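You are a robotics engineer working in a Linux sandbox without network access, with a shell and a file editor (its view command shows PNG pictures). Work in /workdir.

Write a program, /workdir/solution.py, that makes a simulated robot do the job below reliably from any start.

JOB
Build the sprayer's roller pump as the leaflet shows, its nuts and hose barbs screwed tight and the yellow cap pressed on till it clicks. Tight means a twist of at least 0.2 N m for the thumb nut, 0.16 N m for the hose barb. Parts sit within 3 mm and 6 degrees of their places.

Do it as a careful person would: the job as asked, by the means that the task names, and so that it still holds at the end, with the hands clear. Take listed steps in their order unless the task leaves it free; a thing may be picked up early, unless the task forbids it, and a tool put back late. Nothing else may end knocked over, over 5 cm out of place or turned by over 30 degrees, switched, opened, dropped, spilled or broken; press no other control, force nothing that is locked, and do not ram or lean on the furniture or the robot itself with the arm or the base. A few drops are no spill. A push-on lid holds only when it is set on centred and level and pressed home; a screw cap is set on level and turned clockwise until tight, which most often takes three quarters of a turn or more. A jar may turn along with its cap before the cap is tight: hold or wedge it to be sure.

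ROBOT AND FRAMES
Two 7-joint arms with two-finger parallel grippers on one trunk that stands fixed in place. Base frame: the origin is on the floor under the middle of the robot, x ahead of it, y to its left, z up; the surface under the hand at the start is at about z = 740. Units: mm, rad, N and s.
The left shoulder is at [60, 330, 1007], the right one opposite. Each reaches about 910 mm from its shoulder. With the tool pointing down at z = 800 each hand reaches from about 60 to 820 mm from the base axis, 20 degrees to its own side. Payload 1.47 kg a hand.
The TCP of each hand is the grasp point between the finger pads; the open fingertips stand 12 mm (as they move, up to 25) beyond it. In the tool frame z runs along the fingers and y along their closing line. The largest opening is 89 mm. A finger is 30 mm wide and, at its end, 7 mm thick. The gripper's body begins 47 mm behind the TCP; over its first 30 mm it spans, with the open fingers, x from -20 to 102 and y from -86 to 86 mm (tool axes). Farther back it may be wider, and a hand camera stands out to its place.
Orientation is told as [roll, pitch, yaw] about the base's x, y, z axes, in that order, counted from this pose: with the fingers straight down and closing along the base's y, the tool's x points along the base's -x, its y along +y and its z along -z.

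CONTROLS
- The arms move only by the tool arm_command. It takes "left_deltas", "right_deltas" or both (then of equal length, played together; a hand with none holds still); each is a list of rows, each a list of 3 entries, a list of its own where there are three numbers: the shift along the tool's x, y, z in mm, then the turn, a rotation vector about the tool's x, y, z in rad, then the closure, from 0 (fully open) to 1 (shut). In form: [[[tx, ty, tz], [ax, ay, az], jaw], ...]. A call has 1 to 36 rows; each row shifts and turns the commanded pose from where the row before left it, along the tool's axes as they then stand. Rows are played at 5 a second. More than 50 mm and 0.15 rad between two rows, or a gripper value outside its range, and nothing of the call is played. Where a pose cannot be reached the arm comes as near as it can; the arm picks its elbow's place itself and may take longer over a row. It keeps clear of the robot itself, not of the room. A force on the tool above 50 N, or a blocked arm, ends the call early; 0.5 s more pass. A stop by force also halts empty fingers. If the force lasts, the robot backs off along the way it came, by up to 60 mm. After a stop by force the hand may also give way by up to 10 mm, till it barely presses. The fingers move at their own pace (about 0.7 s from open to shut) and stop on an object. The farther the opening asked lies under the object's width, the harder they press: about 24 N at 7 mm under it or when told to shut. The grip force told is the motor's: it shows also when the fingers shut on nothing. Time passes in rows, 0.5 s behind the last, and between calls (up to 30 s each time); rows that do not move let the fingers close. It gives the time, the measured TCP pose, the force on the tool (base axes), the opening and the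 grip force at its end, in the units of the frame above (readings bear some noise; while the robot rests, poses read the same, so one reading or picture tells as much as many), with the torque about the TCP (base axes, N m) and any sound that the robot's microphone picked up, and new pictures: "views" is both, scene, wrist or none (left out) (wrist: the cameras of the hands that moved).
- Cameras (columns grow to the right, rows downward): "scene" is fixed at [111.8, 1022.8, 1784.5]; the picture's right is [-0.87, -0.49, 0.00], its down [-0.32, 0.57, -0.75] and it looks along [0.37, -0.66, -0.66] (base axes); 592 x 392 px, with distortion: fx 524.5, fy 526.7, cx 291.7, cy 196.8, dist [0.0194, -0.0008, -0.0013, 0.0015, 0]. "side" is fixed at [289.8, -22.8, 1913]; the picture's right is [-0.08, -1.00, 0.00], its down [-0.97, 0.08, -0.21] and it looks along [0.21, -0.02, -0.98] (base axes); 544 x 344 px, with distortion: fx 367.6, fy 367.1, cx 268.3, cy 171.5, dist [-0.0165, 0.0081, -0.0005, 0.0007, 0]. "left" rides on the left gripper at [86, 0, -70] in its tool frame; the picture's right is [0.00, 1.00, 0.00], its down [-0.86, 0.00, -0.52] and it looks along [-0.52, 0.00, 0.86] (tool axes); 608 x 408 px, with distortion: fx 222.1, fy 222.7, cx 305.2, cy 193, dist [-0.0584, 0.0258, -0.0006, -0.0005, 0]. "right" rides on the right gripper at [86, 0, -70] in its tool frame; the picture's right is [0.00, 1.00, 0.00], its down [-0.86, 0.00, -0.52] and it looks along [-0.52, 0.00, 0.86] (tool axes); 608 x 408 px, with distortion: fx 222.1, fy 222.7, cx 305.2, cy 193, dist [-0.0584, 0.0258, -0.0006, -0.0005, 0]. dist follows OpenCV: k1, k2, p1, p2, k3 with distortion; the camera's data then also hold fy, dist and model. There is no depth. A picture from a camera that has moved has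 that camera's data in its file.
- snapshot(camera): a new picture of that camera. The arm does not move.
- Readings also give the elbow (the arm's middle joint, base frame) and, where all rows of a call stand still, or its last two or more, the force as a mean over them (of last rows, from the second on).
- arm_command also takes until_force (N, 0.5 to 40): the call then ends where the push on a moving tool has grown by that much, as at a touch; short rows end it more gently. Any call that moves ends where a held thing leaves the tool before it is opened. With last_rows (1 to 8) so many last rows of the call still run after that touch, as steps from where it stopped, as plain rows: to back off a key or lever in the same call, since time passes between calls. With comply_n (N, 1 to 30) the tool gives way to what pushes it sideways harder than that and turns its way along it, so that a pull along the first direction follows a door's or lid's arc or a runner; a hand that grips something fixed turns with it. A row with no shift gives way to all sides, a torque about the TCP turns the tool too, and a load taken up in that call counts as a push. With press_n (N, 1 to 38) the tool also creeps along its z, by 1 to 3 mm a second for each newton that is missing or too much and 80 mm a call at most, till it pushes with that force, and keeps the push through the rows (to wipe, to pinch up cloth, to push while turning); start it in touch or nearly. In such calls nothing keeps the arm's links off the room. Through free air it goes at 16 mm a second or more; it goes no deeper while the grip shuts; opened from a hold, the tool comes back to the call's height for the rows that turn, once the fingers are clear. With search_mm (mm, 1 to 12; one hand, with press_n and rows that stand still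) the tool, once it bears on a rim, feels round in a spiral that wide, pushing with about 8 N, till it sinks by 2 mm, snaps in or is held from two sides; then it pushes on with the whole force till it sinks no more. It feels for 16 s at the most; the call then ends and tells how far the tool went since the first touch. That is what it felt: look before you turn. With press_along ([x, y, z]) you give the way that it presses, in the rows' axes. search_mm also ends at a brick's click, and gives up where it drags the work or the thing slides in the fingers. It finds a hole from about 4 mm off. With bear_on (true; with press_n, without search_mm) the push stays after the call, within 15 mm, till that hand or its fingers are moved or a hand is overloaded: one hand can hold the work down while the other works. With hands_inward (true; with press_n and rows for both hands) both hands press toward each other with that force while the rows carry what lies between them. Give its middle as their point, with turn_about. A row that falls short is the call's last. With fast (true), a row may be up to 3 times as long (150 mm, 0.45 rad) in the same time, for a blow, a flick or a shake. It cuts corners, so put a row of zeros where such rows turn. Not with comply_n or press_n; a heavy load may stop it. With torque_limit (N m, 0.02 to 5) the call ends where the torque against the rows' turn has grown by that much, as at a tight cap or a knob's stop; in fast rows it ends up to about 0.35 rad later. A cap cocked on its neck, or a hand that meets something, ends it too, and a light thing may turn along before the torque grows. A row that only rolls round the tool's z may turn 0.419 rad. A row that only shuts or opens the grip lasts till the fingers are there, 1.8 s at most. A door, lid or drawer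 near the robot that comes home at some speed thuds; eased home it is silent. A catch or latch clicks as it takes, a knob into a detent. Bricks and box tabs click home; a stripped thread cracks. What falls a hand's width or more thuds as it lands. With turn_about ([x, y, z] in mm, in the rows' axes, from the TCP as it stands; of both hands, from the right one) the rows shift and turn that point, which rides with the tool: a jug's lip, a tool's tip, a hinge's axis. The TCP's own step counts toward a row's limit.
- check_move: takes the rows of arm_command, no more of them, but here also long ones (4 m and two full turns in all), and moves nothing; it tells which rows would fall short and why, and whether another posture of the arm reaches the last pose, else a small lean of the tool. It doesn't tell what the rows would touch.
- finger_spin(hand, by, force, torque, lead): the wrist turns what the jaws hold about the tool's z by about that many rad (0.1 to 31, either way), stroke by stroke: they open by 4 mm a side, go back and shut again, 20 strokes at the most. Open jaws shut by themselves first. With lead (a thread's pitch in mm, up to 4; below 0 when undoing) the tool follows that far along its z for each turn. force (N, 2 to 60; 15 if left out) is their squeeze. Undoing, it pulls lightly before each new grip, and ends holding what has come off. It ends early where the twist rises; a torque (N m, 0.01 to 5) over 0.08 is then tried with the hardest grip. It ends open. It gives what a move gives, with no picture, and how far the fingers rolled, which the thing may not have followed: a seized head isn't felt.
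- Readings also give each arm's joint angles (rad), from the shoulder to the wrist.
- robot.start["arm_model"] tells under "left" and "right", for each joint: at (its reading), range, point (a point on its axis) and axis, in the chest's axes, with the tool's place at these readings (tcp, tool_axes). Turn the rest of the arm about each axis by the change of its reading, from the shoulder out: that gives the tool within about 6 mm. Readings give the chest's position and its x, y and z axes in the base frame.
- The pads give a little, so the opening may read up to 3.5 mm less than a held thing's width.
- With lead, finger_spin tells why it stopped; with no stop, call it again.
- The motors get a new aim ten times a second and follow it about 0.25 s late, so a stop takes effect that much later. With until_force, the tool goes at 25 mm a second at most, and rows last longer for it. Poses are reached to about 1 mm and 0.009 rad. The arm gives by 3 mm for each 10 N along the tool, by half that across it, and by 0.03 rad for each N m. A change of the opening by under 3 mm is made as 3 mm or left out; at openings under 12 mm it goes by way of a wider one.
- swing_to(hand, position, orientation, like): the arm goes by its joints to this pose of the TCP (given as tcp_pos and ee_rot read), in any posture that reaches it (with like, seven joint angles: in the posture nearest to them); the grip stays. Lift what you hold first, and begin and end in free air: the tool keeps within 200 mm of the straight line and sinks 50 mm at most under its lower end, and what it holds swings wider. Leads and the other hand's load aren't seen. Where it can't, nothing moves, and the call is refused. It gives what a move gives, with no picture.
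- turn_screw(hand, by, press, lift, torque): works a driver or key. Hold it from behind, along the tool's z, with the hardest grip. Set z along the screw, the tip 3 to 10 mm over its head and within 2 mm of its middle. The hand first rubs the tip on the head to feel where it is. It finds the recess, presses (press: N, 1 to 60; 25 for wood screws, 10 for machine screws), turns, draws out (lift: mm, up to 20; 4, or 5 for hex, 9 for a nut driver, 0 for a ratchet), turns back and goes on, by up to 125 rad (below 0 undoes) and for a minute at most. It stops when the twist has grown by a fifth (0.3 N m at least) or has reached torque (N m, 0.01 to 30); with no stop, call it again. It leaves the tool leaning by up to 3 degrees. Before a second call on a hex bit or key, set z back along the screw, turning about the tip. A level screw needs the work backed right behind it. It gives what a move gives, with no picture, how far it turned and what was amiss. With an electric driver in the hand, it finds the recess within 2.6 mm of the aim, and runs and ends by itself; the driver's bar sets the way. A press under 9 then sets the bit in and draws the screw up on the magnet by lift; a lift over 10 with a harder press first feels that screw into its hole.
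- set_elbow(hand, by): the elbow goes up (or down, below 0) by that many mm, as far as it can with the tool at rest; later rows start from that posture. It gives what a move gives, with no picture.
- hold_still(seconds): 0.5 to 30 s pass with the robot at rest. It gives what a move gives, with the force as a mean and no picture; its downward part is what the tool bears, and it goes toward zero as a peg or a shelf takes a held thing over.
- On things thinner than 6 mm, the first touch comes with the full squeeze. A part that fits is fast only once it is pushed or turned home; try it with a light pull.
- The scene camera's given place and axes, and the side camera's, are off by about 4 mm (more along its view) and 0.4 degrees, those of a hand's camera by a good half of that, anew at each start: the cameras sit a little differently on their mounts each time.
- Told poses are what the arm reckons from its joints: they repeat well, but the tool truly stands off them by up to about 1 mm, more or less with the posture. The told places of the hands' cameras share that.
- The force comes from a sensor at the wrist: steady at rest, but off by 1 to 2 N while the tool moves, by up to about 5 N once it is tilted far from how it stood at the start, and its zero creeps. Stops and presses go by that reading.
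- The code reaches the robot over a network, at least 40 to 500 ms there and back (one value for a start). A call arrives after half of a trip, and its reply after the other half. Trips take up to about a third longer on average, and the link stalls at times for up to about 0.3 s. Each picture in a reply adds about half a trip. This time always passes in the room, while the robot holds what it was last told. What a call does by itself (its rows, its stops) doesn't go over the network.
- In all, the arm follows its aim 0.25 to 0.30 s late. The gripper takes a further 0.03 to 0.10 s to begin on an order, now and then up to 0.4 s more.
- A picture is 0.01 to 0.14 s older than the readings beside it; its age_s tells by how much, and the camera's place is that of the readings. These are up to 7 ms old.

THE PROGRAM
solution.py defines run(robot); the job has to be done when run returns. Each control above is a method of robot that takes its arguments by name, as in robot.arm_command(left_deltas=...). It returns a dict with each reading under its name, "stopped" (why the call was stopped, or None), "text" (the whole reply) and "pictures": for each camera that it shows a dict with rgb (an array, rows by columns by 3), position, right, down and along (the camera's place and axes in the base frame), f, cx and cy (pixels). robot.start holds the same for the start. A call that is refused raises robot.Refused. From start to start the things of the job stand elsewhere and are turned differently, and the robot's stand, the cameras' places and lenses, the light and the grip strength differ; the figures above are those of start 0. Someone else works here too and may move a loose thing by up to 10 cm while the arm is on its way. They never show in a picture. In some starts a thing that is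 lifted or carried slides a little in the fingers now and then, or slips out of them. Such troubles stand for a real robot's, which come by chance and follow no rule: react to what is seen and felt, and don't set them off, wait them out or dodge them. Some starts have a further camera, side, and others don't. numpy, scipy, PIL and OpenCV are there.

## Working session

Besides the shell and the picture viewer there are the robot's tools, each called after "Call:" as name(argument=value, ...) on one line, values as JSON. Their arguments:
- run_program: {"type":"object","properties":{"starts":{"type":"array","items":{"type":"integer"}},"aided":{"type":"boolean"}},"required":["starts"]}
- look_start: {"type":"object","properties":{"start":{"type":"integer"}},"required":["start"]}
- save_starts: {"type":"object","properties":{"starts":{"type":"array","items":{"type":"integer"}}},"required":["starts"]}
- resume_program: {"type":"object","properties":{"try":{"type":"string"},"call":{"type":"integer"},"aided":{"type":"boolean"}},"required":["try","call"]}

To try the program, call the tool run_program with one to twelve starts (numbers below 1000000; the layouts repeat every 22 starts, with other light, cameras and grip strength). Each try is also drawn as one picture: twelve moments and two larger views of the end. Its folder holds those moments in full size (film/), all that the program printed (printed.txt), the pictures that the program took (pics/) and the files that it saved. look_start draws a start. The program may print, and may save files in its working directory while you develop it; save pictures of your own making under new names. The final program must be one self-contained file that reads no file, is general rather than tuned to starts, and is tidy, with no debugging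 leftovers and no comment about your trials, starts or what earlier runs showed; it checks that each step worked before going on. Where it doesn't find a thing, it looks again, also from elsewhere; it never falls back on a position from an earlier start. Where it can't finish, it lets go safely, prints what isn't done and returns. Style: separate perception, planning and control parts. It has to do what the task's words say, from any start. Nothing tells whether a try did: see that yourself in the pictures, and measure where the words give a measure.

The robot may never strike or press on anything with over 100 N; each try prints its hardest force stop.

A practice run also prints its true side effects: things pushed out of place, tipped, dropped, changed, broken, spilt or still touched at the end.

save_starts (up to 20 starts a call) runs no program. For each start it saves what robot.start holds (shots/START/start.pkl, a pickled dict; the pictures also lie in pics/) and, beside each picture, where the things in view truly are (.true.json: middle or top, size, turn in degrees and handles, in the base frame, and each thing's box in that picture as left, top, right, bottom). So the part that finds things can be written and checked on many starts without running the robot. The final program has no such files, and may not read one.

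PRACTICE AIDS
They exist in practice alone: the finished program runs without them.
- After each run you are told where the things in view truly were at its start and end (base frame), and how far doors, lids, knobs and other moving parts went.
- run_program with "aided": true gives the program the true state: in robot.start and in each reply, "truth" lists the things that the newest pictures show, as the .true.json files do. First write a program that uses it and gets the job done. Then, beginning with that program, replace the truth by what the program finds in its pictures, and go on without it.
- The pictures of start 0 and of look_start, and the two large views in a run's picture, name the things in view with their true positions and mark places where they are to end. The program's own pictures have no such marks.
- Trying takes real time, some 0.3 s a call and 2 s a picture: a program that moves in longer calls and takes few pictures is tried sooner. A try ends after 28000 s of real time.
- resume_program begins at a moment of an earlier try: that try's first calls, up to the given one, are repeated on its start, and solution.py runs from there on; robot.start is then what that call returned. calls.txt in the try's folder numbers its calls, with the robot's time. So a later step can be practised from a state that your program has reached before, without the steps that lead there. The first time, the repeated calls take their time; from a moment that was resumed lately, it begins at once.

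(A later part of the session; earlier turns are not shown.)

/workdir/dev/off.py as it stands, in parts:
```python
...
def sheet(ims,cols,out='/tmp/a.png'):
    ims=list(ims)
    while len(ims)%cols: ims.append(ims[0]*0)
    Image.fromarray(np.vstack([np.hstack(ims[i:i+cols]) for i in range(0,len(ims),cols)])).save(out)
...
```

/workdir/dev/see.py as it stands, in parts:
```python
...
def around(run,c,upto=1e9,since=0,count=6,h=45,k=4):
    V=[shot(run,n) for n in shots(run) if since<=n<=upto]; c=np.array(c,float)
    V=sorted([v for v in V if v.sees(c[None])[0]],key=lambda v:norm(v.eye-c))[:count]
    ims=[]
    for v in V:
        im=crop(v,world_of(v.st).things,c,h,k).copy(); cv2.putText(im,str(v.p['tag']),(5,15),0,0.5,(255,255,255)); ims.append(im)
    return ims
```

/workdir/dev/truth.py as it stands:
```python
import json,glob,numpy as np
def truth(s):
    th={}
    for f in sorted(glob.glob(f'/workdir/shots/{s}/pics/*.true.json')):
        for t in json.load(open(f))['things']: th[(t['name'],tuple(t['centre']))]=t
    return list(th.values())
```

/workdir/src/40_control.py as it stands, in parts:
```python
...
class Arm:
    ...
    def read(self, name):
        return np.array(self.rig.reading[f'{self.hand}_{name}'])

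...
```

Call:
run_program(starts=[35,36,37,38,39,40,41,42,43,44], aided=true)

```text
start 35: the program ran to its end; ended at 1342 s after 786 calls; force stops 0; side effects: none; picture: runs/028_start35/film.png
truly, at the start (base frame, mm): slotted rotor middle [687.0, 336.0, 795.0], turned 27.0 degrees; pump roller middle [493.0, -33.0, 762.0], turned -166.0 degrees; pump roller middle [476.0, 71.0, 762.0], turned 149.0 degrees; pump roller middle [423.0, -57.0, 762.0], turned 16.0 degrees; pump roller middle [740.0, -233.0, 762.0], turned 92.0 degrees; pump roller middle [692.0, -202.0, 762.0], turned 82.0 degrees; pump roller middle [415.0, 117.0, 762.0], turned -114.0 degrees; pump roller middle [380.0, -295.0, 762.0], turned -123.0 degrees; pump roller middle [561.0, -325.0, 762.0], turned -168.0 degrees; end plate middle [625.0, 542.0, 752.0], turned 68.0 degrees; shaft seal middle [750.0, 224.0, 744.0], turned -80.0 degrees; pump bearing middle [459.0, 321.0, 745.0], turned -32.0 degrees; thumb nut middle [730.0, -41.0, 751.0], turned -143.0 degrees; thumb nut middle [654.0, -335.0, 751.0], turned 11.0 degrees; thumb nut middle [444.0, -148.0, 751.0], turned -82.0 degrees; thumb nut middle [673.0, -144.0, 751.0], turned -177.0 degrees
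truly, at the end (base frame, mm): slotted rotor middle [600.0, 100.0, 808.0], turned 0.0 degrees; pump roller middle [600.0, 133.0, 792.0], turned -8.0 degrees; pump roller middle [623.0, 77.0, 792.0], turned 58.0 degrees; pump roller middle [601.0, 67.0, 792.0], turned 93.0 degrees; pump roller middle [633.0, 100.0, 792.0], turned -101.0 degrees; pump roller middle [567.0, 99.0, 792.0], turned -91.0 degrees; pump roller middle [576.0, 75.0, 792.0], turned -118.0 degrees; end plate middle [601.0, 99.0, 827.0], turned 0.0 degrees; shaft seal middle [600.0, 99.0, 827.0], turned 119.0 degrees; pump bearing middle [600.0, 100.0, 836.0], turned -64.0 degrees; thumb nut middle [641.0, 59.0, 834.0], turned -136.0 degrees; thumb nut middle [559.0, 141.0, 834.0], turned 49.0 degrees; thumb nut middle [641.0, 141.0, 834.0], turned -57.0 degrees; thumb nut middle [559.0, 59.0, 834.0], turned -167.0 degrees; hose barb middle [600.0, 200.0, 811.0], turned 84.0 degrees; hose barb middle [600.0, 0.0, 811.0], turned -66.0 degrees
786 The pump is built.

start 36: the program ran to its end; ended at 1673 s after 890 calls; force stops 0; side effects: none; picture: runs/028_start36/film.png
truly, at the start (base frame, mm): slotted rotor middle [673.0, 306.0, 795.0], turned 170.0 degrees; pump roller middle [388.0, 67.0, 762.0], turned 9.0 degrees; pump roller middle [569.0, -323.0, 762.0], turned 39.0 degrees; pump roller middle [656.0, -93.0, 762.0], turned 19.0 degrees; pump roller middle [754.0, -125.0, 762.0], turned 69.0 degrees; pump roller middle [706.0, -195.0, 762.0], turned 68.0 degrees; pump roller middle [405.0, 140.0, 762.0], turned 134.0 degrees; pump roller middle [478.0, -102.0, 762.0], turned -87.0 degrees; pump roller middle [585.0, -226.0, 766.0], turned -90.0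 degrees; end plate middle [514.0, 474.0, 752.0], turned -110.0 degrees; shaft seal middle [466.0, 232.0, 744.0], turned -42.0 degrees; pump bearing middle [659.0, 484.0, 745.0], turned -122.0 degrees; thumb nut middle [687.0, -316.0, 751.0], turned 84.0 degrees; thumb nut middle [632.0, -351.0, 751.0], turned -77.0 degrees; thumb nut middle [446.0, 28.0, 751.0], turned -118.0 degrees; thumb nut middle [786.0, -237.0, 751.0], turned -80.0 degrees
truly, at the end (base frame, mm): slotted rotor middle [600.0, 99.0, 808.0], turned 135.0 degrees; pump roller middle [624.0, 123.0, 792.0], turned 87.0 degrees; pump roller middle [576.0, 124.0, 792.0], turned 6.0 degrees; pump roller middle [577.0, 76.0, 792.0], turned 33.0 degrees; pump roller middle [623.0, 77.0, 792.0], turned 42.0 degrees; pump roller middle [600.0, 67.0, 792.0], turned 118.0 degrees; pump roller middle [634.0, 100.0, 792.0], turned 141.0 degrees; pump roller middle [601.0, 134.0, 792.0], turned -101.0 degrees; pump roller middle [568.0, 100.0, 792.0], turned -73.0 degrees; end plate middle [601.0, 99.0, 827.0], turned 180.0 degrees; shaft seal middle [600.0, 99.0, 827.0], turned -66.0 degrees; pump bearing middle [600.0, 99.0, 836.0], turned -164.0 degrees; thumb nut middle [641.0, 59.0, 834.0], turned 108.0 degrees; thumb nut middle [559.0, 141.0, 834.0], turned -34.0 degrees; thumb nut middle [559.0, 59.0, 834.0], turned 94.0 degrees; thumb nut middle [641.0, 141.0, 834.0], turned -10.0 degrees
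306 Setback: the fingers missed the thumb nut.
890 The pump is built.

start 37: the program ran to its end; ended at 2215 s after 1261 calls; force stops 0; side effects: none; picture: runs/028_start37/film.png
truly, at the start (base frame, mm): slotted rotor middle [539.0, -97.0, 803.0], turned 69.0 degrees; pump roller middle [483.0, 4.0, 762.0], turned 63.0 degrees; pump roller middle [406.0, 31.0, 762.0], turned 53.0 degrees; pump roller middle [754.0, -350.0, 762.0], turned 171.0 degrees; pump roller middle [431.0, -308.0, 762.0], turned 82.0 degrees; pump roller middle [473.0, -415.0, 762.0], turned -31.0 degrees; pump roller middle [740.0, -53.0, 762.0], turned 143.0 degrees; pump roller middle [748.0, -160.0, 762.0], turned -128.0 degrees; pump roller middle [752.0, -269.0, 762.0], turned 53.0 degrees; end plate middle [570.0, 463.0, 752.0], turned -106.0 degrees; shaft seal middle [719.0, 88.0, 744.0], turned -155.0 degrees; pump bearing middle [671.0, 307.0, 745.0], turned 178.0 degrees; thumb nut middle [432.0, -15.0, 751.0], turned -108.0 degrees; thumb nut middle [827.0, -285.0, 751.0], turned -43.0 degrees; thumb nut middle [625.0, -412.0, 751.0], turned -118.0 degrees; thumb nut middle [528.0, -443.0, 751.0], turned 162.0 degrees
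truly, at the end (base frame, mm): slotted rotor middle [600.0, 0.0, 808.0], turned 89.0 degrees; pump roller middle [600.0, 33.0, 792.0], turned 29.0 degrees; pump roller middle [623.0, 22.0, 792.0], turned 119.0 degrees; pump roller middle [577.0, -24.0, 792.0], turned -162.0 degrees; pump roller middle [633.0, 0.0, 792.0], turned -161.0 degrees; pump roller middle [624.0, -24.0, 792.0], turned -74.0 degrees; pump roller middle [600.0, -34.0, 792.0], turned 120.0 degrees; end plate middle [601.0, -1.0, 827.0], turned -90.0 degrees; shaft seal middle [601.0, 0.0, 827.0], turned 174.0 degrees; pump bearing middle [600.0, 0.0, 836.0], turned 148.0 degrees; thumb nut middle [641.0, 41.0, 834.0], turned -118.0 degrees; thumb nut middle [641.0, -41.0, 834.0], turned -20.0 degrees; thumb nut middle [559.0, -41.0, 834.0], turned -79.0 degrees; thumb nut middle [559.0, 41.0, 834.0], turned -159.0 degrees; hose barb middle [600.0, -100.0, 811.0], turned 58.0 degrees; hose barb middle [600.0, 100.0, 811.0], turned 132.0 degrees
238 Setback: the right arm did not get there: stopped in row 3 (right hand): the held thing left the tool; the commanded pose is now the measured one.
311 Setback: the right arm did not get there: stopped (right hand): the held thing left the tool; the commanded pose is now the measured one.
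379 Setback: the right arm did not get there: stopped in row 6 (right hand): the held thing left the tool; the commanded pose is now the measured one.
537 Setback: the left arm did not get there: stopped (left hand): the held thing left the tool; the commanded pose is now the measured one.
612 Setback: the fingers missed the thumb nut.
1154 Setback: the left arm did not get there: stopped in row 3 (left hand): the held thing left the tool; the commanded pose is now the measured one.
1261 The pump is built.

start 38: the program ran to its end; ended at 1729 s after 698 calls; force stops 0; side effects: none; picture: runs/028_start38/film.png
truly, at the start (base frame, mm): slotted rotor middle [716.0, 203.0, 795.0], turned -86.0 degrees; pump roller middle [684.0, -81.0, 762.0], turned 86.0 degrees; pump roller middle [605.0, -323.0, 762.0], turned 33.0 degrees; pump roller middle [355.0, -200.0, 762.0], turned -75.0 degrees; pump roller middle [724.0, -17.0, 762.0], turned -67.0 degrees; pump roller middle [644.0, -68.0, 762.0], turned 88.0 degrees; pump roller middle [711.0, 34.0, 762.0], turned 160.0 degrees; pump roller middle [461.0, -25.0, 762.0], turned -80.0 degrees; pump roller middle [732.0, -176.0, 762.0], turned -133.0 degrees; end plate middle [626.0, 559.0, 752.0], turned 133.0 degrees; pump bearing middle [658.0, 373.0, 745.0], turned -160.0 degrees; thumb nut middle [417.0, 160.0, 751.0], turned -26.0 degrees; thumb nut middle [488.0, 185.0, 751.0], turned 109.0 degrees; thumb nut middle [396.0, -281.0, 751.0], turned -21.0 degrees; thumb nut middle [467.0, -70.0, 751.0], turned 116.0 degrees; hose barb middle [452.0, 93.0, 753.0], turned 32.0 degrees
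truly, at the end (base frame, mm): slotted rotor middle [600.0, 100.0, 808.0], turned -90.0 degrees; pump roller middle [568.0, 101.0, 792.0], turned 103.0 degrees; pump roller middle [577.0, 124.0, 792.0], turned 5.0 degrees; pump roller middle [624.0, 123.0, 792.0], turned 19.0 degrees; pump roller middle [754.0, -16.0, 749.0], turned -85.0 degrees; pump roller middle [720.0, -6.0, 749.0], turned -175.0 degrees; pump roller middle [601.0, 133.0, 792.0], turned 116.0 degrees; pump roller middle [634.0, 99.0, 792.0], turned -27.0 degrees; pump roller middle [577.0, 76.0, 792.0], turned -90.0 degrees; end plate middle [626.0, 559.0, 752.0], turned 133.0 degrees; shaft seal middle [725.0, 176.0, 744.0], turned 69.0 degrees; pump bearing middle [658.0, 373.0, 745.0], turned -160.0 degrees; thumb nut middle [417.0, 160.0, 751.0], turned -26.0 degrees; thumb nut middle [488.0, 185.0, 751.0], turned 109.0 degrees; thumb nut middle [396.0, -281.0, 751.0], turned -21.0 degrees; thumb nut middle [467.0, -70.0, 751.0], turned 116.0 degrees
122 Setback: the left arm did not get there: stopped (left hand): the held thing left the tool; the commanded pose is now the measured one.
265 Setback: the fingers touched something by the roller.
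324 Setback: the roller is not where it was.
383 Setback: the fingers touched something by the roller.
434 Setback: the fingers touched something by the roller.
488 Setback: the fingers touched something by the roller.
546 Setback: the roller is not where it was.
595 Setback: the fingers touched something by the roller.
654 Setback: the fingers touched something by the roller.
698 Not done: roller 7, roller 8, end plate 1, thumb nut 1, thumb nut 2, thumb nut 3, thumb nut 4, seal 1, bearing 1, hose barb 1, hose barb 2, cap 1

start 39: the program ran to its end; ended at 1558 s after 893 calls; force stops 0; side effects: none; picture: runs/028_start39/film.png
truly, at the start (base frame, mm): slotted rotor middle [695.0, 317.0, 795.0], turned -76.0 degrees; pump roller middle [446.0, 134.0, 762.0], turned 107.0 degrees; pump roller middle [462.0, -31.0, 762.0], turned -174.0 degrees; pump roller middle [774.0, -34.0, 762.0], turned -93.0 degrees; pump roller middle [356.0, -136.0, 762.0], turned 97.0 degrees; pump roller middle [410.0, -205.0, 762.0], turned 82.0 degrees; pump roller middle [786.0, -154.0, 762.0], turned -22.0 degrees; pump roller middle [712.0, -13.0, 762.0], turned -99.0 degrees; pump roller middle [757.0, -211.0, 762.0], turned 47.0 degrees; end plate middle [612.0, 602.0, 752.0], turned 102.0 degrees; shaft seal middle [503.0, 462.0, 744.0], turned -52.0 degrees; pump bearing middle [451.0, 213.0, 745.0], turned -127.0 degrees; thumb nut middle [412.0, 45.0, 751.0], turned 35.0 degrees; thumb nut middle [661.0, -290.0, 751.0], turned 160.0 degrees; thumb nut middle [738.0, 67.0, 751.0], turned 157.0 degrees; thumb nut middle [647.0, -51.0, 751.0], turned -179.0 degrees
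truly, at the end (base frame, mm): slotted rotor middle [600.0, 100.0, 808.0], turned -91.0 degrees; pump roller middle [634.0, 99.0, 792.0], turned 108.0 degrees; pump roller middle [624.0, 123.0, 792.0], turned -93.0 degrees; pump roller middle [600.0, 67.0, 792.0], turned -34.0 degrees; pump roller middle [601.0, 133.0, 792.0], turned 98.0 degrees; pump roller middle [577.0, 123.0, 792.0], turned 118.0 degrees; pump roller middle [623.0, 76.0, 792.0], turned 52.0 degrees; pump roller middle [576.0, 76.0, 792.0], turned -35.0 degrees; pump roller middle [567.0, 101.0, 792.0], turned 58.0 degrees; end plate middle [600.0, 100.0, 827.0], turned 90.0 degrees; shaft seal middle [600.0, 100.0, 827.0], turned -98.0 degrees; pump bearing middle [600.0, 100.0, 836.0], turned -145.0 degrees; thumb nut middle [641.0, 141.0, 834.0], turned 58.0 degrees; thumb nut middle [559.0, 59.0, 834.0], turned -175.0 degrees; thumb nut middle [641.0, 59.0, 834.0], turned 155.0 degrees; thumb nut middle [559.0, 141.0, 834.0], turned -127.0 degrees
195 Setback: the right arm did not get there: stopped (right hand): the held thing left the tool; the commanded pose is now the measured one.
893 The pump is built.

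start 40: the program ran to its end; ended at 2901 s after 1432 calls; force stops 0; side effects: none; picture: runs/028_start40/film.png
truly, at the start (base frame, mm): slotted rotor middle [662.0, 296.0, 795.0], turned 116.0 degrees; pump roller middle [718.0, -18.0, 762.0], turned 6.0 degrees; pump roller middle [446.0, 12.0, 762.0], turned -148.0 degrees; pump roller middle [489.0, -32.0, 762.0], turned 91.0 degrees; pump roller middle [412.0, -136.0, 762.0], turned 147.0 degrees; pump roller middle [466.0, -107.0, 762.0], turned -129.0 degrees; pump roller middle [759.0, -200.0, 762.0], turned 107.0 degrees; pump roller middle [669.0, -452.0, 762.0], turned 118.0 degrees; pump roller middle [459.0, -194.0, 762.0], turned 45.0 degrees; end plate middle [409.0, 454.0, 752.0], turned -79.0 degrees; shaft seal middle [482.0, 75.0, 744.0], turned 82.0 degrees; pump bearing middle [423.0, 189.0, 745.0], turned 14.0 degrees; thumb nut middle [732.0, 123.0, 751.0], turned -137.0 degrees; thumb nut middle [743.0, -98.0, 751.0], turned -163.0 degrees; thumb nut middle [415.0, -51.0, 751.0], turned 93.0 degrees; thumb nut middle [376.0, -217.0, 751.0], turned -139.0 degrees
truly, at the end (base frame, mm): slotted rotor middle [600.0, 0.0, 808.0], turned 92.0 degrees; pump roller middle [578.0, -25.0, 792.0], turned 62.0 degrees; pump roller middle [577.0, 22.0, 792.0], turned -114.0 degrees; pump roller middle [601.0, -33.0, 792.0], turned -142.0 degrees; pump roller middle [633.0, 0.0, 792.0], turned -178.0 degrees; pump roller middle [625.0, -23.0, 792.0], turned 17.0 degrees; pump roller middle [568.0, -1.0, 792.0], turned -167.0 degrees; end plate middle [601.0, 0.0, 827.0], turned -90.0 degrees; shaft seal middle [601.0, 0.0, 827.0], turned -140.0 degrees; pump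 bearing middle [600.0, 0.0, 836.0], turned -2.0 degrees; thumb nut middle [559.0, -41.0, 834.0], turned -127.0 degrees; thumb nut middle [641.0, -41.0, 834.0], turned -171.0 degrees; thumb nut middle [641.0, 41.0, 834.0], turned 103.0 degrees; thumb nut middle [559.0, 41.0, 834.0], turned -114.0 degrees; hose barb middle [600.0, -100.0, 811.0], turned 86.0 degrees; hose barb middle [600.0, 100.0, 811.0], turned 27.0 degrees
149 Setback: the roller has shifted in the fingers.
217 Setback: the roller has shifted in the fingers.
219 Setback: the right arm did not get there: it fell short.
220 Setback: the right arm did not get there: it fell short.
334 Setback: the roller has shifted in the fingers.
495 Setback: the roller has shifted in the fingers.
852 Setback: the thumb nut has shifted in the fingers.
1036 Setback: the hose barb is not where it was.
1092 Setback: the hose barb has shifted in the fingers.
1235 Setback: the hose barb has shifted in the fingers.
1296 Setback: the hose barb has shifted in the fingers.
1432 The pump is built.

start 41: the program ran to its end; ended at 1920 s after 919 calls; force stops 0; side effects: none; picture: runs/028_start41/film.png
truly, at the start (base frame, mm): slotted rotor middle [508.0, 212.0, 795.0], turned 138.0 degrees; pump roller middle [521.0, 81.0, 762.0], turned -55.0 degrees; pump roller middle [509.0, -73.0, 762.0], turned 166.0 degrees; pump roller middle [790.0, 8.0, 762.0], turned -89.0 degrees; pump roller middle [535.0, -307.0, 762.0], turned -100.0 degrees; pump roller middle [520.0, -163.0, 762.0], turned 179.0 degrees; pump roller middle [728.0, -168.0, 762.0], turned 168.0 degrees; pump roller middle [510.0, -21.0, 762.0], turned -150.0 degrees; pump roller middle [703.0, -387.0, 762.0], turned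 -171.0 degrees; end plate middle [573.0, 458.0, 752.0], turned -148.0 degrees; shaft seal middle [845.0, 390.0, 744.0], turned 62.0 degrees; pump bearing middle [716.0, 342.0, 745.0], turned -61.0 degrees; thumb nut middle [766.0, -225.0, 751.0], turned 30.0 degrees; thumb nut middle [441.0, -226.0, 751.0], turned 109.0 degrees; thumb nut middle [759.0, -293.0, 751.0], turned -10.0 degrees; thumb nut middle [408.0, -135.0, 751.0], turned 31.0 degrees
truly, at the end (base frame, mm): slotted rotor middle [650.0, 49.0, 808.0], turned 136.0 degrees; pump roller middle [683.0, 50.0, 792.0], turned -22.0 degrees; pump roller middle [650.0, 83.0, 792.0], turned 153.0 degrees; pump roller middle [651.0, 14.0, 792.0], turned -150.0 degrees; pump roller middle [674.0, 26.0, 792.0], turned 76.0 degrees; pump roller middle [627.0, 72.0, 792.0], turned -168.0 degrees; pump roller middle [626.0, 25.0, 792.0], turned 169.0 degrees; pump roller middle [673.0, 73.0, 792.0], turned -57.0 degrees; pump roller middle [617.0, 49.0, 792.0], turned -169.0 degrees; end plate middle [650.0, 49.0, 827.0], turned -180.0 degrees; shaft seal middle [650.0, 49.0, 827.0], turned -90.0 degrees; pump bearing middle [650.0, 49.0, 836.0], turned -91.0 degrees; thumb nut middle [691.0, 9.0, 834.0], turned 69.0 degrees; thumb nut middle [609.0, 91.0, 834.0], turned 133.0 degrees; thumb nut middle [609.0, 9.0, 834.0], turned 15.0 degrees; thumb nut middle [691.0, 91.0, 834.0], turned 58.0 degrees
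171 Setback: the right arm did not get there: stopped (right hand): the held thing left the tool; the commanded pose is now the measured one.
657 Setback: the left arm did not get there: stopped in row 3 (left hand): the held thing left the tool; the commanded pose is now the measured one.
919 The pump is built.

start 42: the program ran to its end; ended at 1894 s after 1025 calls; force stops 0; side effects: none; picture: runs/028_start42/film.png
truly, at the start (base frame, mm): slotted rotor middle [457.0, 214.0, 795.0], turned 82.0 degrees; pump roller middle [782.0, -43.0, 762.0], turned -110.0 degrees; pump roller middle [816.0, -122.0, 762.0], turned -2.0 degrees; pump roller middle [502.0, -220.0, 762.0], turned 94.0 degrees; pump roller middle [445.0, -197.0, 762.0], turned -97.0 degrees; pump roller middle [772.0, -146.0, 762.0], turned -69.0 degrees; pump roller middle [411.0, 76.0, 762.0], turned -10.0 degrees; pump roller middle [496.0, 56.0, 762.0], turned 99.0 degrees; pump roller middle [724.0, -69.0, 762.0], turned 19.0 degrees; end plate middle [423.0, 604.0, 752.0], turned -143.0 degrees; shaft seal middle [840.0, 534.0, 744.0], turned 57.0 degrees; pump bearing middle [677.0, 593.0, 745.0], turned 65.0 degrees; thumb nut middle [691.0, 217.0, 751.0], turned 107.0 degrees; thumb nut middle [642.0, -177.0, 751.0], turned -112.0 degrees; thumb nut middle [745.0, 246.0, 751.0], turned -129.0 degrees; thumb nut middle [651.0, 3.0, 751.0], turned 154.0 degrees
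truly, at the end (base frame, mm): slotted rotor middle [600.0, 200.0, 808.0], turned 90.0 degrees; pump roller middle [625.0, 176.0, 792.0], turned -91.0 degrees; pump roller middle [578.0, 176.0, 792.0], turned 84.0 degrees; pump roller middle [568.0, 200.0, 792.0], turned 127.0 degrees; pump roller middle [576.0, 224.0, 792.0], turned -88.0 degrees; pump roller middle [601.0, 167.0, 792.0], turned -47.0 degrees; pump roller middle [624.0, 223.0, 792.0], turned 48.0 degrees; pump roller middle [600.0, 234.0, 792.0], turned 84.0 degrees; pump roller middle [633.0, 201.0, 792.0], turned 80.0 degrees; end plate middle [601.0, 200.0, 827.0], turned -180.0 degrees; shaft seal middle [601.0, 200.0, 827.0], turned 101.0 degrees; pump bearing middle [601.0, 200.0, 836.0], turned 25.0 degrees; thumb nut middle [641.0, 159.0, 834.0], turned 57.0 degrees; thumb nut middle [559.0, 159.0, 834.0], turned -58.0 degrees; thumb nut middle [559.0, 241.0, 834.0], turned -102.0 degrees; thumb nut middle [641.0, 241.0, 834.0], turned 164.0 degrees
593 Setback: the left arm did not get there: stopped (left hand): the held thing left the tool; the commanded pose is now the measured one.
813 Setback: the left arm did not get there: stopped in row 5 (left hand): the held thing left the tool; the commanded pose is now the measured one.
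1025 The pump is built.

start 43: the program ran to its end; ended at 1494 s after 838 calls; force stops 0; side effects: none; picture: runs/028_start43/film.png
truly, at the start (base frame, mm): slotted rotor middle [753.0, 396.0, 795.0], turned -90.0 degrees; pump roller middle [844.0, -348.0, 762.0], turned 25.0 degrees; pump roller middle [675.0, -227.0, 762.0], turned 33.0 degrees; pump roller middle [742.0, -192.0, 762.0], turned -136.0 degrees; pump roller middle [364.0, -192.0, 762.0], turned 3.0 degrees; pump roller middle [468.0, -204.0, 762.0], turned -10.0 degrees; pump roller middle [440.0, -356.0, 762.0], turned 170.0 degrees; pump roller middle [715.0, -127.0, 762.0], turned -57.0 degrees; pump roller middle [770.0, -409.0, 762.0], turned -158.0 degrees; end plate middle [536.0, 424.0, 752.0], turned -51.0 degrees; shaft seal middle [748.0, -72.0, 744.0], turned 21.0 degrees; pump bearing middle [726.0, 121.0, 745.0], turned -170.0 degrees; thumb nut middle [820.0, -232.0, 751.0], turned -54.0 degrees; thumb nut middle [747.0, 22.0, 751.0], turned 6.0 degrees; thumb nut middle [473.0, -48.0, 751.0], turned 167.0 degrees; thumb nut middle [749.0, -265.0, 751.0], turned 159.0 degrees
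truly, at the end (base frame, mm): slotted rotor middle [600.0, 0.0, 808.0], turned -136.0 degrees; pump roller middle [600.0, -33.0, 792.0], turned 88.0 degrees; pump roller middle [601.0, 33.0, 792.0], turned 75.0 degrees; pump roller middle [568.0, 0.0, 792.0], turned -95.0 degrees; pump roller middle [624.0, -24.0, 792.0], turned 33.0 degrees; pump roller middle [632.0, -1.0, 792.0], turned 6.0 degrees; pump roller middle [577.0, 24.0, 792.0], turned -107.0 degrees; pump roller middle [577.0, -23.0, 792.0], turned -129.0 degrees; end plate middle [601.0, 0.0, 827.0], turned -90.0 degrees; shaft seal middle [601.0, 0.0, 827.0], turned 21.0 degrees; pump bearing middle [601.0, 0.0, 836.0], turned -164.0 degrees; thumb nut middle [559.0, -41.0, 834.0], turned -58.0 degrees; thumb nut middle [641.0, -41.0, 834.0], turned 0.0 degrees; thumb nut middle [641.0, 41.0, 834.0], turned -90.0 degrees; thumb nut middle [559.0, 41.0, 834.0], turned -178.0 degrees; hose barb middle [600.0, 100.0, 811.0], turned 11.0 degrees
838 The pump is built.

start 44: the program ran to its end; ended at 1824 s after 1080 calls; force stops 0; side effects: none; picture: runs/028_start44/film.png
truly, at the start (base frame, mm): slotted rotor middle [764.0, 334.0, 795.0], turned -160.0 degrees; pump roller middle [766.0, -271.0, 762.0], turned 100.0 degrees; pump roller middle [391.0, 24.0, 762.0], turned 70.0 degrees; pump roller middle [747.0, -327.0, 762.0], turned 88.0 degrees; pump roller middle [728.0, -378.0, 762.0], turned 104.0 degrees; pump roller middle [503.0, -284.0, 749.0], turned -82.0 degrees; pump roller middle [750.0, 21.0, 762.0], turned -135.0 degrees; pump roller middle [461.0, -340.0, 762.0], turned 64.0 degrees; pump roller middle [407.0, -143.0, 762.0], turned -173.0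 degrees; end plate middle [582.0, 442.0, 752.0], turned -137.0 degrees; shaft seal middle [677.0, 303.0, 744.0], turned -121.0 degrees; pump bearing middle [664.0, 230.0, 745.0], turned -25.0 degrees; thumb nut middle [671.0, -230.0, 751.0], turned -23.0 degrees; thumb nut middle [608.0, -427.0, 751.0], turned 79.0 degrees; thumb nut middle [469.0, -132.0, 751.0], turned 97.0 degrees; thumb nut middle [837.0, -335.0, 751.0], turned -83.0 degrees
truly, at the end (base frame, mm): slotted rotor middle [599.0, 0.0, 808.0], turned -179.0 degrees; pump roller middle [566.0, 0.0, 792.0], turned 146.0 degrees; pump roller middle [633.0, 0.0, 792.0], turned 92.0 degrees; pump roller middle [575.0, 25.0, 792.0], turned 80.0 degrees; pump roller middle [599.0, 35.0, 792.0], turned 107.0 degrees; pump roller middle [600.0, -33.0, 792.0], turned 91.0 degrees; pump roller middle [577.0, -24.0, 792.0], turned -72.0 degrees; pump roller middle [623.0, 23.0, 792.0], turned 88.0 degrees; pump roller middle [623.0, -24.0, 792.0], turned -152.0 degrees; end plate middle [599.0, 0.0, 827.0], turned 180.0 degrees; shaft seal middle [599.0, 0.0, 827.0], turned -154.0 degrees; pump bearing middle [599.0, 0.0, 836.0], turned -44.0 degrees; thumb nut middle [559.0, -41.0, 834.0], turned 4.0 degrees; thumb nut middle [559.0, 41.0, 834.0], turned 120.0 degrees; thumb nut middle [641.0, 41.0, 834.0], turned 117.0 degrees; thumb nut middle [641.0, -41.0, 834.0], turned -57.0 degrees
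96 Setback: the left arm did not get there: stopped in row 7 (left hand): the held thing left the tool; the commanded pose is now the measured one.
317 Setback: the right arm did not get there: stopped in row 4 (right hand): the held thing left the tool; the commanded pose is now the measured one.
492 Setback: the left arm did not get there: stopped in row 5 (left hand): the held thing left the tool; the commanded pose is now the measured one.
1080 The pump is built.
```

```bash
cd /workdir; grep -n -E "Setback|TRUE NEW|# plan|# map|# A " runs/028_start38/log.txt | sed 's/  */ /g' | cut -c1-330 | head -70
```

```text
24: # map ['pump body(599.9,99.8,740.0 y-0.0)', 'leaflet(788.0,74.9,740.0 tilt 90)', 'rack(559.7,-159.8,739.4 y-0.1)', 'block(550.1,315.2,739.9 y0.1)', 'clutter(0.0,0.0,740.0)', 'clutter(0.0,0.0,740.0)', 'rotor(715.8,202.9,739.4 y4.3)', 'end plate(625.3,559.5,739.9 y42.8)', 'roller(731.7,-176.1,739.6)', 'roller(723.4,-17.2,739.8
26: # plan left rotor(715.8,202.9,739.4 y4.3) lean 0 face -45 open 29/15 cost 0.6 -> 0
29: # A 45 rotor(715.8,202.7,739.7 y4.3) 0.83 moved [-0.04 -0.13 0.26] err [-0.04 -0.25 0.21] tilt 0 yaw -86.0
53: # plan left roller(461.1,-24.6,739.8) lean 0 face -75 open 33/19 cost 1.6 -> 0
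56: # A 67 roller(461.0,-24.6,739.8) 0.85 moved [-0.07 -0.09 0.06] err [ 0. 0.36 -0.16] tilt 0 yaw -80.0
73: # TRUE NEW 82 pump roller [634.0, 99.0, 792.0] 0
81: # plan left roller(354.4,-199.8,740.2) lean 0 face -60 open 33/19 cost 1.6 -> 1
86: # A 91 roller(354.4,-200.5,740.2) 0.80 moved [-0.01 -0.67 0.03] err [-0.59 -0.47 0.23] tilt 0 yaw -75.0
103: # TRUE NEW 106 pump roller [625.0, 123.0, 792.0] 0
111: # plan left roller(643.4,-67.9,739.9) lean 0 face -15 open 33/19 cost 2.0 -> 2
116: # A 115 roller(643.3,-68.2,739.9) 0.70 moved [-0.1 -0.24 0.07] err [-0.72 -0.15 -0.07] tilt 0 yaw 88.0
124:Setback: the left arm did not get there: stopped (left hand): the held thing left the tool; the commanded pose is now the measured one.
129: # TRUE NEW 126 pump roller [753.0, -16.0, 749.0] 90
130: # TRUE NEW 126 pump roller [720.0, -6.0, 749.0] 90
151: # map ['pump body(599.8,99.9,739.9 y-0.1)', 'rotor(600.1,99.9,752.5 y-0.0)', 'roller(632.7,100.1,770.5)', 'roller(623.4,123.2,770.5)', 'leaflet(788.0,74.9,740.0 tilt 90)', 'rack(559.9,-158.9,739.1 y-0.1)', 'block(549.7,314.6,740.1 y0.1)', 'clutter(0.0,0.0,740.0)', 'clutter(0.0,0.0,740.0)', 'clutter(0.0,0.0,740.0)', 'end pla
153: # plan right roller(604.8,-323.1,739.6) lean 0 face -0 open 33/19 cost 1.7 -> 3
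156: # A 168 roller(605.2,-323.3,739.7) 0.72 moved [ 0.43 -0.18 0.06] err [ 0.19 -0.26 -0.33] tilt 0 yaw 33.0
173: # TRUE NEW 183 pump roller [577.0, 124.0, 792.0] 0
181: # plan right roller(683.1,-79.7,740.1) lean 0 face 15 open 33/19 cost 1.4 -> 4
186: # A 192 roller(683.1,-81.0,740.1) 0.78 moved [ 0.02 -1.24 0.03] err [-0.86 0.05 0.12] tilt 0 yaw 86.0
203: # TRUE NEW 207 pump roller [568.0, 101.0, 792.0] 0
211: # plan right roller(732.2,-175.7,739.6) lean 0 face -15 open 33/19 cost 1.5 -> 5
216: # A 216 roller(731.5,-176.2,739.6) 0.62 moved [-0.67 -0.46 0.06] err [-0.53 -0.17 -0.37] tilt 0 yaw -133.0
232: # TRUE NEW 230 pump roller [577.0, 76.0, 792.0] 0
240: # plan left roller(710.8,33.8,740.1) lean 0 face -45 open 33/19 cost 2.3 -> 2
245: # A 239 roller(711.8,33.3,740.1) 0.69 moved [ 1.03 -0.53 0.03] err [ 0.79 -0.72 0.12] tilt 0 yaw 160.0
262: # TRUE NEW 254 pump roller [601.0, 133.0, 792.0] 0
270: # plan right roller(756.1,-16.0,750.0 tilt 90) lean 15 face 5 open 33/19 cost 6.1 -> [ 656.86 -171.24 769.7 ]
275: # A 263 roller(757.9,-16.2,750.0 tilt 90) 0.46 moved [ 1.84 0.01 -0. ] err [-16.99 -2.06 0.87] tilt 90 yaw -84.0
278:Setback: the fingers touched something by the roller.
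304: # map ['pump body(599.8,99.9,739.8 y-0.1)', 'rotor(600.3,100.2,752.4 y-0.3)', 'roller(632.7,100.1,770.4)', 'roller(623.4,123.2,770.4)', 'roller(576.7,123.4,770.4)', 'roller(567.0,100.1,770.4)', 'roller(576.5,76.7,770.4)', 'roller(600.5,133.4,770.4)', 'leaflet(788.0,74.9,740.0 tilt 90)', 'rack(559.5,-160.4,739.8 y-0.1)', 'bl
316: # plan left roller(756.9,-16.3,749.5 tilt 90) lean 15 face 6 open 33/19 cost 6.6 -> [446.98 7.17 769.7 ]
320: # A 324 roller(757.7,-16.0,749.5 tilt 90) 0.39 moved [ 0.74 0.63 -0. ] err [-18.24 -1.79 0.52] tilt 90 yaw -84.0
321:Setback: the roller is not where it was.
346: # map ['pump body(599.8,99.9,739.8 y-0.1)', 'rotor(600.3,100.2,752.4 y-0.3)', 'roller(632.7,100.1,770.4)', 'roller(623.4,123.2,770.4)', 'roller(576.7,123.4,770.4)', 'roller(567.0,100.1,770.4)', 'roller(576.5,76.7,770.4)', 'roller(600.5,133.4,770.4)', 'leaflet(788.0,74.9,740.0 tilt 90)', 'rack(559.7,-159.7,739.3 y-0.1)', 'bl
356: # plan right roller(757.6,-15.5,749.3 tilt 90) lean 15 face 6 open 33/19 cost 7.8 -> [ 656.88 -206.44 769.7 ]
361: # A 381 roller(757.9,-16.1,749.3 tilt 90) 0.45 moved [ 0.27 0.25 -0.01] err [-18. -1.69 0.41] tilt 90 yaw -84.0
364:Setback: the fingers touched something by the roller.
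390: # map ['pump body(599.8,99.9,739.8 y-0.1)', 'rotor(600.3,100.2,752.4 y-0.3)', 'roller(632.7,100.1,770.4)', 'roller(623.4,123.2,770.4)', 'roller(576.7,123.4,770.4)', 'roller(567.0,100.1,770.4)', 'roller(576.5,76.7,770.4)', 'roller(600.5,133.4,770.4)', 'leaflet(788.0,74.9,740.0 tilt 90)', 'rack(559.8,-159.6,740.0 y-0.2)', 'bl
392: # plan left roller(758.4,-16.1,749.5 tilt 90) lean 15 face 6 open 33/19 cost 8.2 -> [ 417.32 -159.26 769.7 ]
397: # A 432 roller(758.0,-16.2,749.5 tilt 90) 0.43 moved [-0.37 0.27 0.01] err [-17.91 -1.93 0.58] tilt 90 yaw -84.0
400:Setback: the fingers touched something by the roller.
425: # map ['pump body(599.8,99.9,739.8 y-0.1)', 'rotor(600.3,100.2,752.4 y-0.3)', 'roller(632.7,100.1,770.4)', 'roller(623.4,123.2,770.4)', 'roller(576.7,123.4,770.4)', 'roller(567.0,100.1,770.4)', 'roller(576.5,76.7,770.4)', 'roller(600.5,133.4,770.4)', 'leaflet(788.0,74.9,740.0 tilt 90)', 'rack(559.4,-160.0,739.8 y-0.1)', 'bl
430: # plan right roller(756.2,-15.6,749.9 tilt 90) lean 15 face 6 open 33/19 cost 9.2 -> [ 659.35 -177.8 769.7 ]
435: # A 486 roller(757.9,-16.2,749.9 tilt 90) 0.46 moved [ 1.64 0.06 -0.01] err [-18.01 -1.96 0.73] tilt 90 yaw -84.0
438:Setback: the fingers touched something by the roller.
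463: # map ['pump body(599.8,99.9,739.8 y-0.1)', 'rotor(600.3,100.2,752.4 y-0.3)', 'roller(632.7,100.1,770.4)', 'roller(623.4,123.2,770.4)', 'roller(576.7,123.4,770.4)', 'roller(567.0,100.1,770.4)', 'roller(576.5,76.7,770.4)', 'roller(600.5,133.4,770.4)', 'leaflet(788.0,74.9,740.0 tilt 90)', 'rack(560.0,-160.1,739.1 y-0.1)', 'bl
471: # plan left roller(757.1,-16.0,749.8 tilt 90) lean 15 face 6 open 33/19 cost 9.6 -> [411.87 38.65 769.7 ]
477: # A 546 roller(758.0,-16.1,749.8 tilt 90) 0.39 moved [0.79 0.28 0. ] err [-17.94 -1.96 0.67] tilt 90 yaw -85.0
478:Setback: the roller is not where it was.
503: # map ['pump body(599.8,99.9,739.8 y-0.1)', 'rotor(600.3,100.2,752.4 y-0.3)', 'roller(632.7,100.1,770.4)', 'roller(623.4,123.2,770.4)', 'roller(576.7,123.4,770.4)', 'roller(567.0,100.1,770.4)', 'roller(576.5,76.7,770.4)', 'roller(600.5,133.4,770.4)', 'leaflet(788.0,74.9,740.0 tilt 90)', 'rack(560.2,-159.8,739.8 y-0.2)', 'bl
505: # plan right roller(756.1,-16.0,749.9 tilt 90) lean 15 face 5 open 33/19 cost 10.8 -> [ 658. -164.5 769.7]
509: # A 593 roller(757.7,-16.0,749.9 tilt 90) 0.50 moved [ 1.52 0.41 -0.01] err [-18.24 -1.69 0.81] tilt 90 yaw -85.0
512:Setback: the fingers touched something by the roller.
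537: # map ['pump body(599.8,99.9,739.8 y-0.1)', 'rotor(600.3,100.2,752.4 y-0.3)', 'roller(632.7,100.1,770.4)', 'roller(623.4,123.2,770.4)', 'roller(576.7,123.4,770.4)', 'roller(567.0,100.1,770.4)', 'roller(576.5,76.7,770.4)', 'roller(600.5,133.4,770.4)', 'leaflet(788.0,74.9,740.0 tilt 90)', 'rack(559.8,-160.1,739.5 y-0.1)', 'bl
548: # plan left roller(756.7,-16.0,749.6 tilt 90) lean 15 face 6 open 33/19 cost 11.1 -> [449.76 13.34 769.7 ]
552: # A 652 roller(757.8,-16.0,749.6 tilt 90) 0.40 moved [1.06 0.44 0.01] err [-18.12 -1.78 0.55] tilt 90 yaw -85.0
555:Setback: the fingers touched something by the roller.
580: # map ['pump body(599.8,99.9,739.8 y-0.1)', 'rotor(600.3,100.2,752.4 y-0.3)', 'roller(632.7,100.1,770.4)', 'roller(623.4,123.2,770.4)', 'roller(576.7,123.4,770.4)', 'roller(567.0,100.1,770.4)', 'roller(576.5,76.7,770.4)', 'roller(600.5,133.4,770.4)', 'leaflet(788.0,74.9,740.0 tilt 90)', 'rack(560.0,-159.9,739.3 y-0.2)', 'bl
```

```bash
cd /workdir; cat dev/see.py dev/off.py | head -120
```

```text
exec(open('/workdir/dev/off.py').read())
def shots(run): return sorted(int(f.split('shot')[-1][:-4]) for f in glob.glob(f'/workdir/runs/{run}/shot*.pkl'))
def around(run,c,upto=1e9,since=0,count=6,h=45,k=4):
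    V=[shot(run,n) for n in shots(run) if since<=n<=upto]; c=np.array(c,float)
    V=sorted([v for v in V if v.sees(c[None])[0]],key=lambda v:norm(v.eye-c))[:count]
    ims=[]
    for v in V:
        im=crop(v,world_of(v.st).things,c,h,k).copy(); cv2.putText(im,str(v.p['tag']),(5,15),0,0.5,(255,255,255)); ims.append(im)
    return ims
import sys,pickle,glob,time
sys.path.insert(0,'/workdir/dev')
for f in sorted(glob.glob('/workdir/src/*.py')): exec(compile(open(f).read(),f,'exec'))
from truth import truth
from PIL import Image
np.set_printoptions(precision=2,suppress=True,linewidth=160)
def tool_of(r,h): return frame(r[h+'_tcp_pos'],Rotation.from_euler('xyz',r[h+'_ee_rot']).as_matrix()@TOOL_DOWN)
def load(run):
    cams={}; V=[]
    for p in pickle.load(open(f'/workdir/runs/{run}/shots.pkl','rb')):
        if p['cam'] not in cams: cams[p['cam']]=Camera(p,tool_of(p['read'],p['cam']))
        v=View(p,cams[p['cam']],tool_of(p['read'],p['cam']),p['read'][p['cam']+'_width']); v.rgb=np.clip(v.image,0,255).astype(np.uint8); v.tag=p.get('tag'); v.hand=p['cam']; V.append(v)
    return V,cams
def draw(v,things,sc=2,label=True):
    im=cv2.resize(v.rgb,None,fx=sc,fy=sc,interpolation=cv2.INTER_CUBIC)
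    for t in things:
        P,_=outline(t,v,things)
        if len(P):
            uv=v.project(P)
            for u in uv: cv2.circle(im,tuple(int(a) for a in (u+.5)*sc-.5),1 if sc>2 else 0,(0,255,255) if t.kind.colour!='pale' else (255,0,255),-1)
            if label: cv2.putText(im,t.kind.name[:6],tuple(int(a) for a in uv.min(0)*sc),0,0.35,(255,255,255))
    return im
def sheet(ims,cols,out='/tmp/a.png'):
    ims=list(ims)
    while len(ims)%cols: ims.append(ims[0]*0)
    Image.fromarray(np.vstack([np.hstack(ims[i:i+cols]) for i in range(0,len(ims),cols)])).save(out)
PAL={'table':(0,90,0),'pale':(255,255,255),'yellow':(255,255,0),'dark':(60,60,200),'wood':(255,150,80),'brown':(120,60,0),'red':(255,0,0)}
def classes(v):
    im=np.zeros_like(v.rgb); im[v.clear]=(255,0,255)
    for k,c in PAL.items(): im[v.mask(k)]=c
    return im
STARTS=(0,3,5,6,8,10,14,15,19,21)
NAMES={'slotted rotor':ROTOR,'pump roller':ROLLER,'end plate':PLATE,'shaft seal':SEAL,'pump bearing':BEARING,'thumb nut':NUT}
def true_things(s):
    out=[]
    for t in truth(s):
        k=NAMES[t['name']]; c=np.array(t['centre']); 
        th=Thing(k,frame(c-Z*k.height/2,turn(Z*np.radians(t['yaw'])+(Z*np.pi/4 if k is PLATE else 0)*0))); th.tilt=t['tilt']; th.c=c; out.append(th)
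    return out
def fmt(t,sc=None): return f"{t.kind.name[:6]}{'' if sc is None else '[%.2f]'%sc}({t.pose[0,3]:.1f},{t.pose[1,3]:.1f},{t.pose[2,3]:.1f}"+(f" tilt {np.degrees(tilt_of(t.pose)):.0f}" if tilt_of(t.pose)>.1 else f" y{np.degrees(wrap(azimuth(t.pose[:3,0]),t.kind.period)):.1f}" if t.kind.period else '')+")"
def crop(v,things,c,h=60,k=4):
    im=Image.fromarray(draw(v,things,k,False)); u=v.project(np.asarray(c,float))*k
    return np.array(im.crop((int(u[0])-h*k,int(u[1])-h*k,int(u[0])+h*k,int(u[1])+h*k)))
def shot(run,n,state=None):
    import os
    p=pickle.load(open(f'/workdir/runs/{run}/shot{n}.pkl','rb'))
    if 'png' in p: p['rgb']=cv2.imdecode(p['png'],1)
    ns=sorted(int(f.split('state')[-1][:-4]) for f in glob.glob(f'/workdir/runs/{run}/state*.pkl'))
    st=p.get('st') or pickle.load(open(f'/workdir/runs/{run}/state{state or max([k for k in ns if k<n] or ns[:1])}.pkl','rb'))
    h=p['cam']; c=Camera(p,np.eye(4)); _,_,c.mount,c.gain=st['arms'][h]
    v=View(p,c,tool_of(p['read'],h),p['read'][h+'_width']); v.rgb=np.clip(v.image,0,255).astype(np.uint8); v.p=p; v.st=st; v.hand=h
    return v
KINDS={k.name:k for k in PARTS+(PUMP,ROLLER_RACK,ROTOR_BLOCK,TENT)}
def world_of(s):
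    w=World(Thing(PUMP,s['pump']))
    un=lambda ts:[Thing(KINDS[n] if pl is None else Kind('clutter',1,Shape([Prism(pl,0,200)]),'pale'),p) for n,p,pl in ts]
    w.bench=Bench.__new__(Bench); w.bench.top=s['top'] is not None and Prism(s['top'],-1e4,1e4); w.bench.patches=[]
    w.fixtures,w.loose,w.seated=un(s['fixtures']),un(s['loose']),un(s['seated']); return w
```

```bash
cd /workdir; sed -n 111,131p runs/028_start38/log.txt | cut -c1-220; sed -n 270,279p runs/028_start38/log.txt | cut -c1-220; sed -n 304p runs/028_start38/log.txt; cat > /tmp/v.py <<'E'
exec(open('/workdir/dev/see.py').read())
r='028_start38'
ims=around(r,(745,-12,750),upto=330,since=255,count=6,h=40,k=5)
sheet(ims,3)
E
python /tmp/v.py
```

```text
   # plan left roller(643.4,-67.9,739.9) lean 0 face -15 open 33/19 cost 2.0 -> 2
111 l arm_c 4  t237 [622.3 123.5 920. ] F [-0.2 -0.2 -0.3] w 0.0 g 22.9 tw -0.01  cpu1.0
112 l swing   t239 [635.2 -62.7 918.7] F [ 0.4 -0.4 -0.3] w 0.0 g 23.4 tw 0.00  
113 l arm_c 4  t241 [643.  -68.1 854.3] F [ 0.1 -0.5 -0.2] w 0.0 g 22.8 tw 0.00  
114 l arm_c 1  t243 [643.1 -68.1 855.2] F [-0.1 -0.6  0. ] w 32.8 g 0.0 tw -0.01  
   # A 115 roller(643.3,-68.2,739.9) 0.70 moved [-0.1  -0.24  0.07] err [-0.72 -0.15 -0.07] tilt 0 yaw 88.0
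116 l arm_c 3  t245 [643.2 -67.9 816.9] F [ 0.  -0.3 -0.3] w 32.8 g 0.0 tw -0.01  
117 l arm_c 6 {'until_force': 4.0} t247 [643.6 -68.5 795.7] F [-0.1 -0.4 -0.3] w 32.8 g 0.1 tw -0.01  
118 l arm_c 1  t250 [643.5 -68.5 795.6] F [-0.1 -0.3 -0.1] w 18.7 g 22.2 tw -0.01  
119 l arm_c 5  t252 [643.8 -69.4 825.4] F [-0.5 -0.2 -0.4] w 18.7 g 22.5 tw -0.01  
120 l arm_c 7  t254 [626.7 -58.  951.1] F [-0.2 -0.5 -0.4] w 18.7 g 22.1 tw 0.00  
121 l swing   t256 [631.   52.8 959.3] F [-0.7  1.2  1.4] w 10.8 g 0.1 tw 0.01 {'stopped': 'stopped (left hand): the held thing left the tool', 'heard': 'thud', 'stopped (left hand)': 'the held thing left the tool'} 
122 l arm_c 2  t258 [630.7  49.2 958.5] F [-0.3 -0.3 -0.2] w 10.8 g 0.2 tw -0.01  
Setback: the left arm did not get there: stopped (left hand): the held thing left the tool; the commanded pose is now the measured one.
123 l arm_c 1  t259 [630.7  49.2 958.4] F [-0.4 -0.3 -0.3] w 25.9 g 0.0 tw -0.01  
== state 123 next roller 16
124 l swing   t262 [379.9 199.9 959.7] F [-0.2 -0.4 -0.1] w 25.9 g 0.1 tw -0.01  
125 l arm_c 1  t264 [380.  200.  959.8] F [-0.3  0.  -0.4] w 88.4 g 0.0 tw -0.01  
   # TRUE NEW 126 pump roller [753.0, -16.0, 749.0] 90
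   # TRUE NEW 126 pump roller [720.0, -6.0, 749.0] 90
127 l swing   t267 [379.7 479.7 960.1] F [-0.1 -0.1 -0.2] w 88.4 g 0.0 tw -0.00  
   # plan right roller(756.1,-16.0,750.0 tilt 90) lean 15 face 5 open 33/19 cost 6.1 -> [ 656.86 -171.24  769.7 ]
259 l swing   t550 [ 329.7  479.6 1020.1] F [ 0.  -0.4 -0.6] w 0.0 g 22.5 tw 0.00  cpu2.0
260 r swing   t554 [721.  -18.2 832.5] F [0.8 1.  0.3] w 0.0 g 23.0 tw -0.01  
261 r arm_c 2  t555 [721.1 -19.3 829.7] F [0.4 0.4 0.1] w 0.0 g 22.7 tw -0.01  
262 r arm_c 1  t557 [721.1 -19.3 829.8] F [0.5 0.4 0.3] w 32.8 g 0.1 tw -0.01  
   # A 263 roller(757.9,-16.2,750.0 tilt 90) 0.46 moved [ 1.84  0.01 -0.  ] err [-16.99  -2.06   0.87] tilt 90 yaw -84.0
264 r arm_c 3  t559 [723.  -19.3 795.2] F [0.5 0.5 0.3] w 32.8 g 0.0 tw -0.02  
265 r arm_c 7 {'until_force': 4.0} t561 [723.4 -19.  785.1] F [0.3 0.4 0.9] w 32.8 g 0.1 tw -0.01 {'stopped': 'stopped in row 5 (right hand): touch'} 
Setback: the fingers touched something by the roller.
266 r arm_c 8  t564 [722.5 -19.2 840.1] F [0.4 0.8 0.5] w 32.8 g 0.0 tw -0.02  
   # map ['pump body(599.8,99.9,739.8 y-0.1)', 'rotor(600.3,100.2,752.4 y-0.3)', 'roller(632.7,100.1,770.4)', 'roller(623.4,123.2,770.4)', 'roller(576.7,123.4,770.4)', 'roller(567.0,100.1,770.4)', 'roller(576.5,76.7,770.4)', 'roller(600.5,133.4,770.4)', 'leaflet(788.0,74.9,740.0 tilt 90)', 'rack(559.5,-160.4,739.8 y-0.1)', 'block(550.1,315.3,739.5 y0.1)', 'clutter(0.0,0.0,740.0)', 'clutter(0.0,0.0,740.0)', 'clutter(0.0,0.0,740.0)', 'clutter(0.0,0.0,740.0)', 'end plate(625.4,559.3,739.8 y42.9)', 'roller(756.9,-16.3,749.5 tilt 90)', 'cap(697.5,298.8,739.5)', 'thumb nut(396.4,-280.6,740.4)', 'thumb nut(417.7,160.1,740.0)', 'thumb nut(467.2,-70.3,739.9)', 'thumb nut(487.7,184.8,740.0)', 'bearing(657.8,373.6,740.2)', 'hose barb(429.7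,79.2,756.4 tilt 97)', 'seal(724.2,176.0,740.4)', 'hose barb(684.6,86.9,756.7 tilt 98)'] lack {'roller': 1}
```

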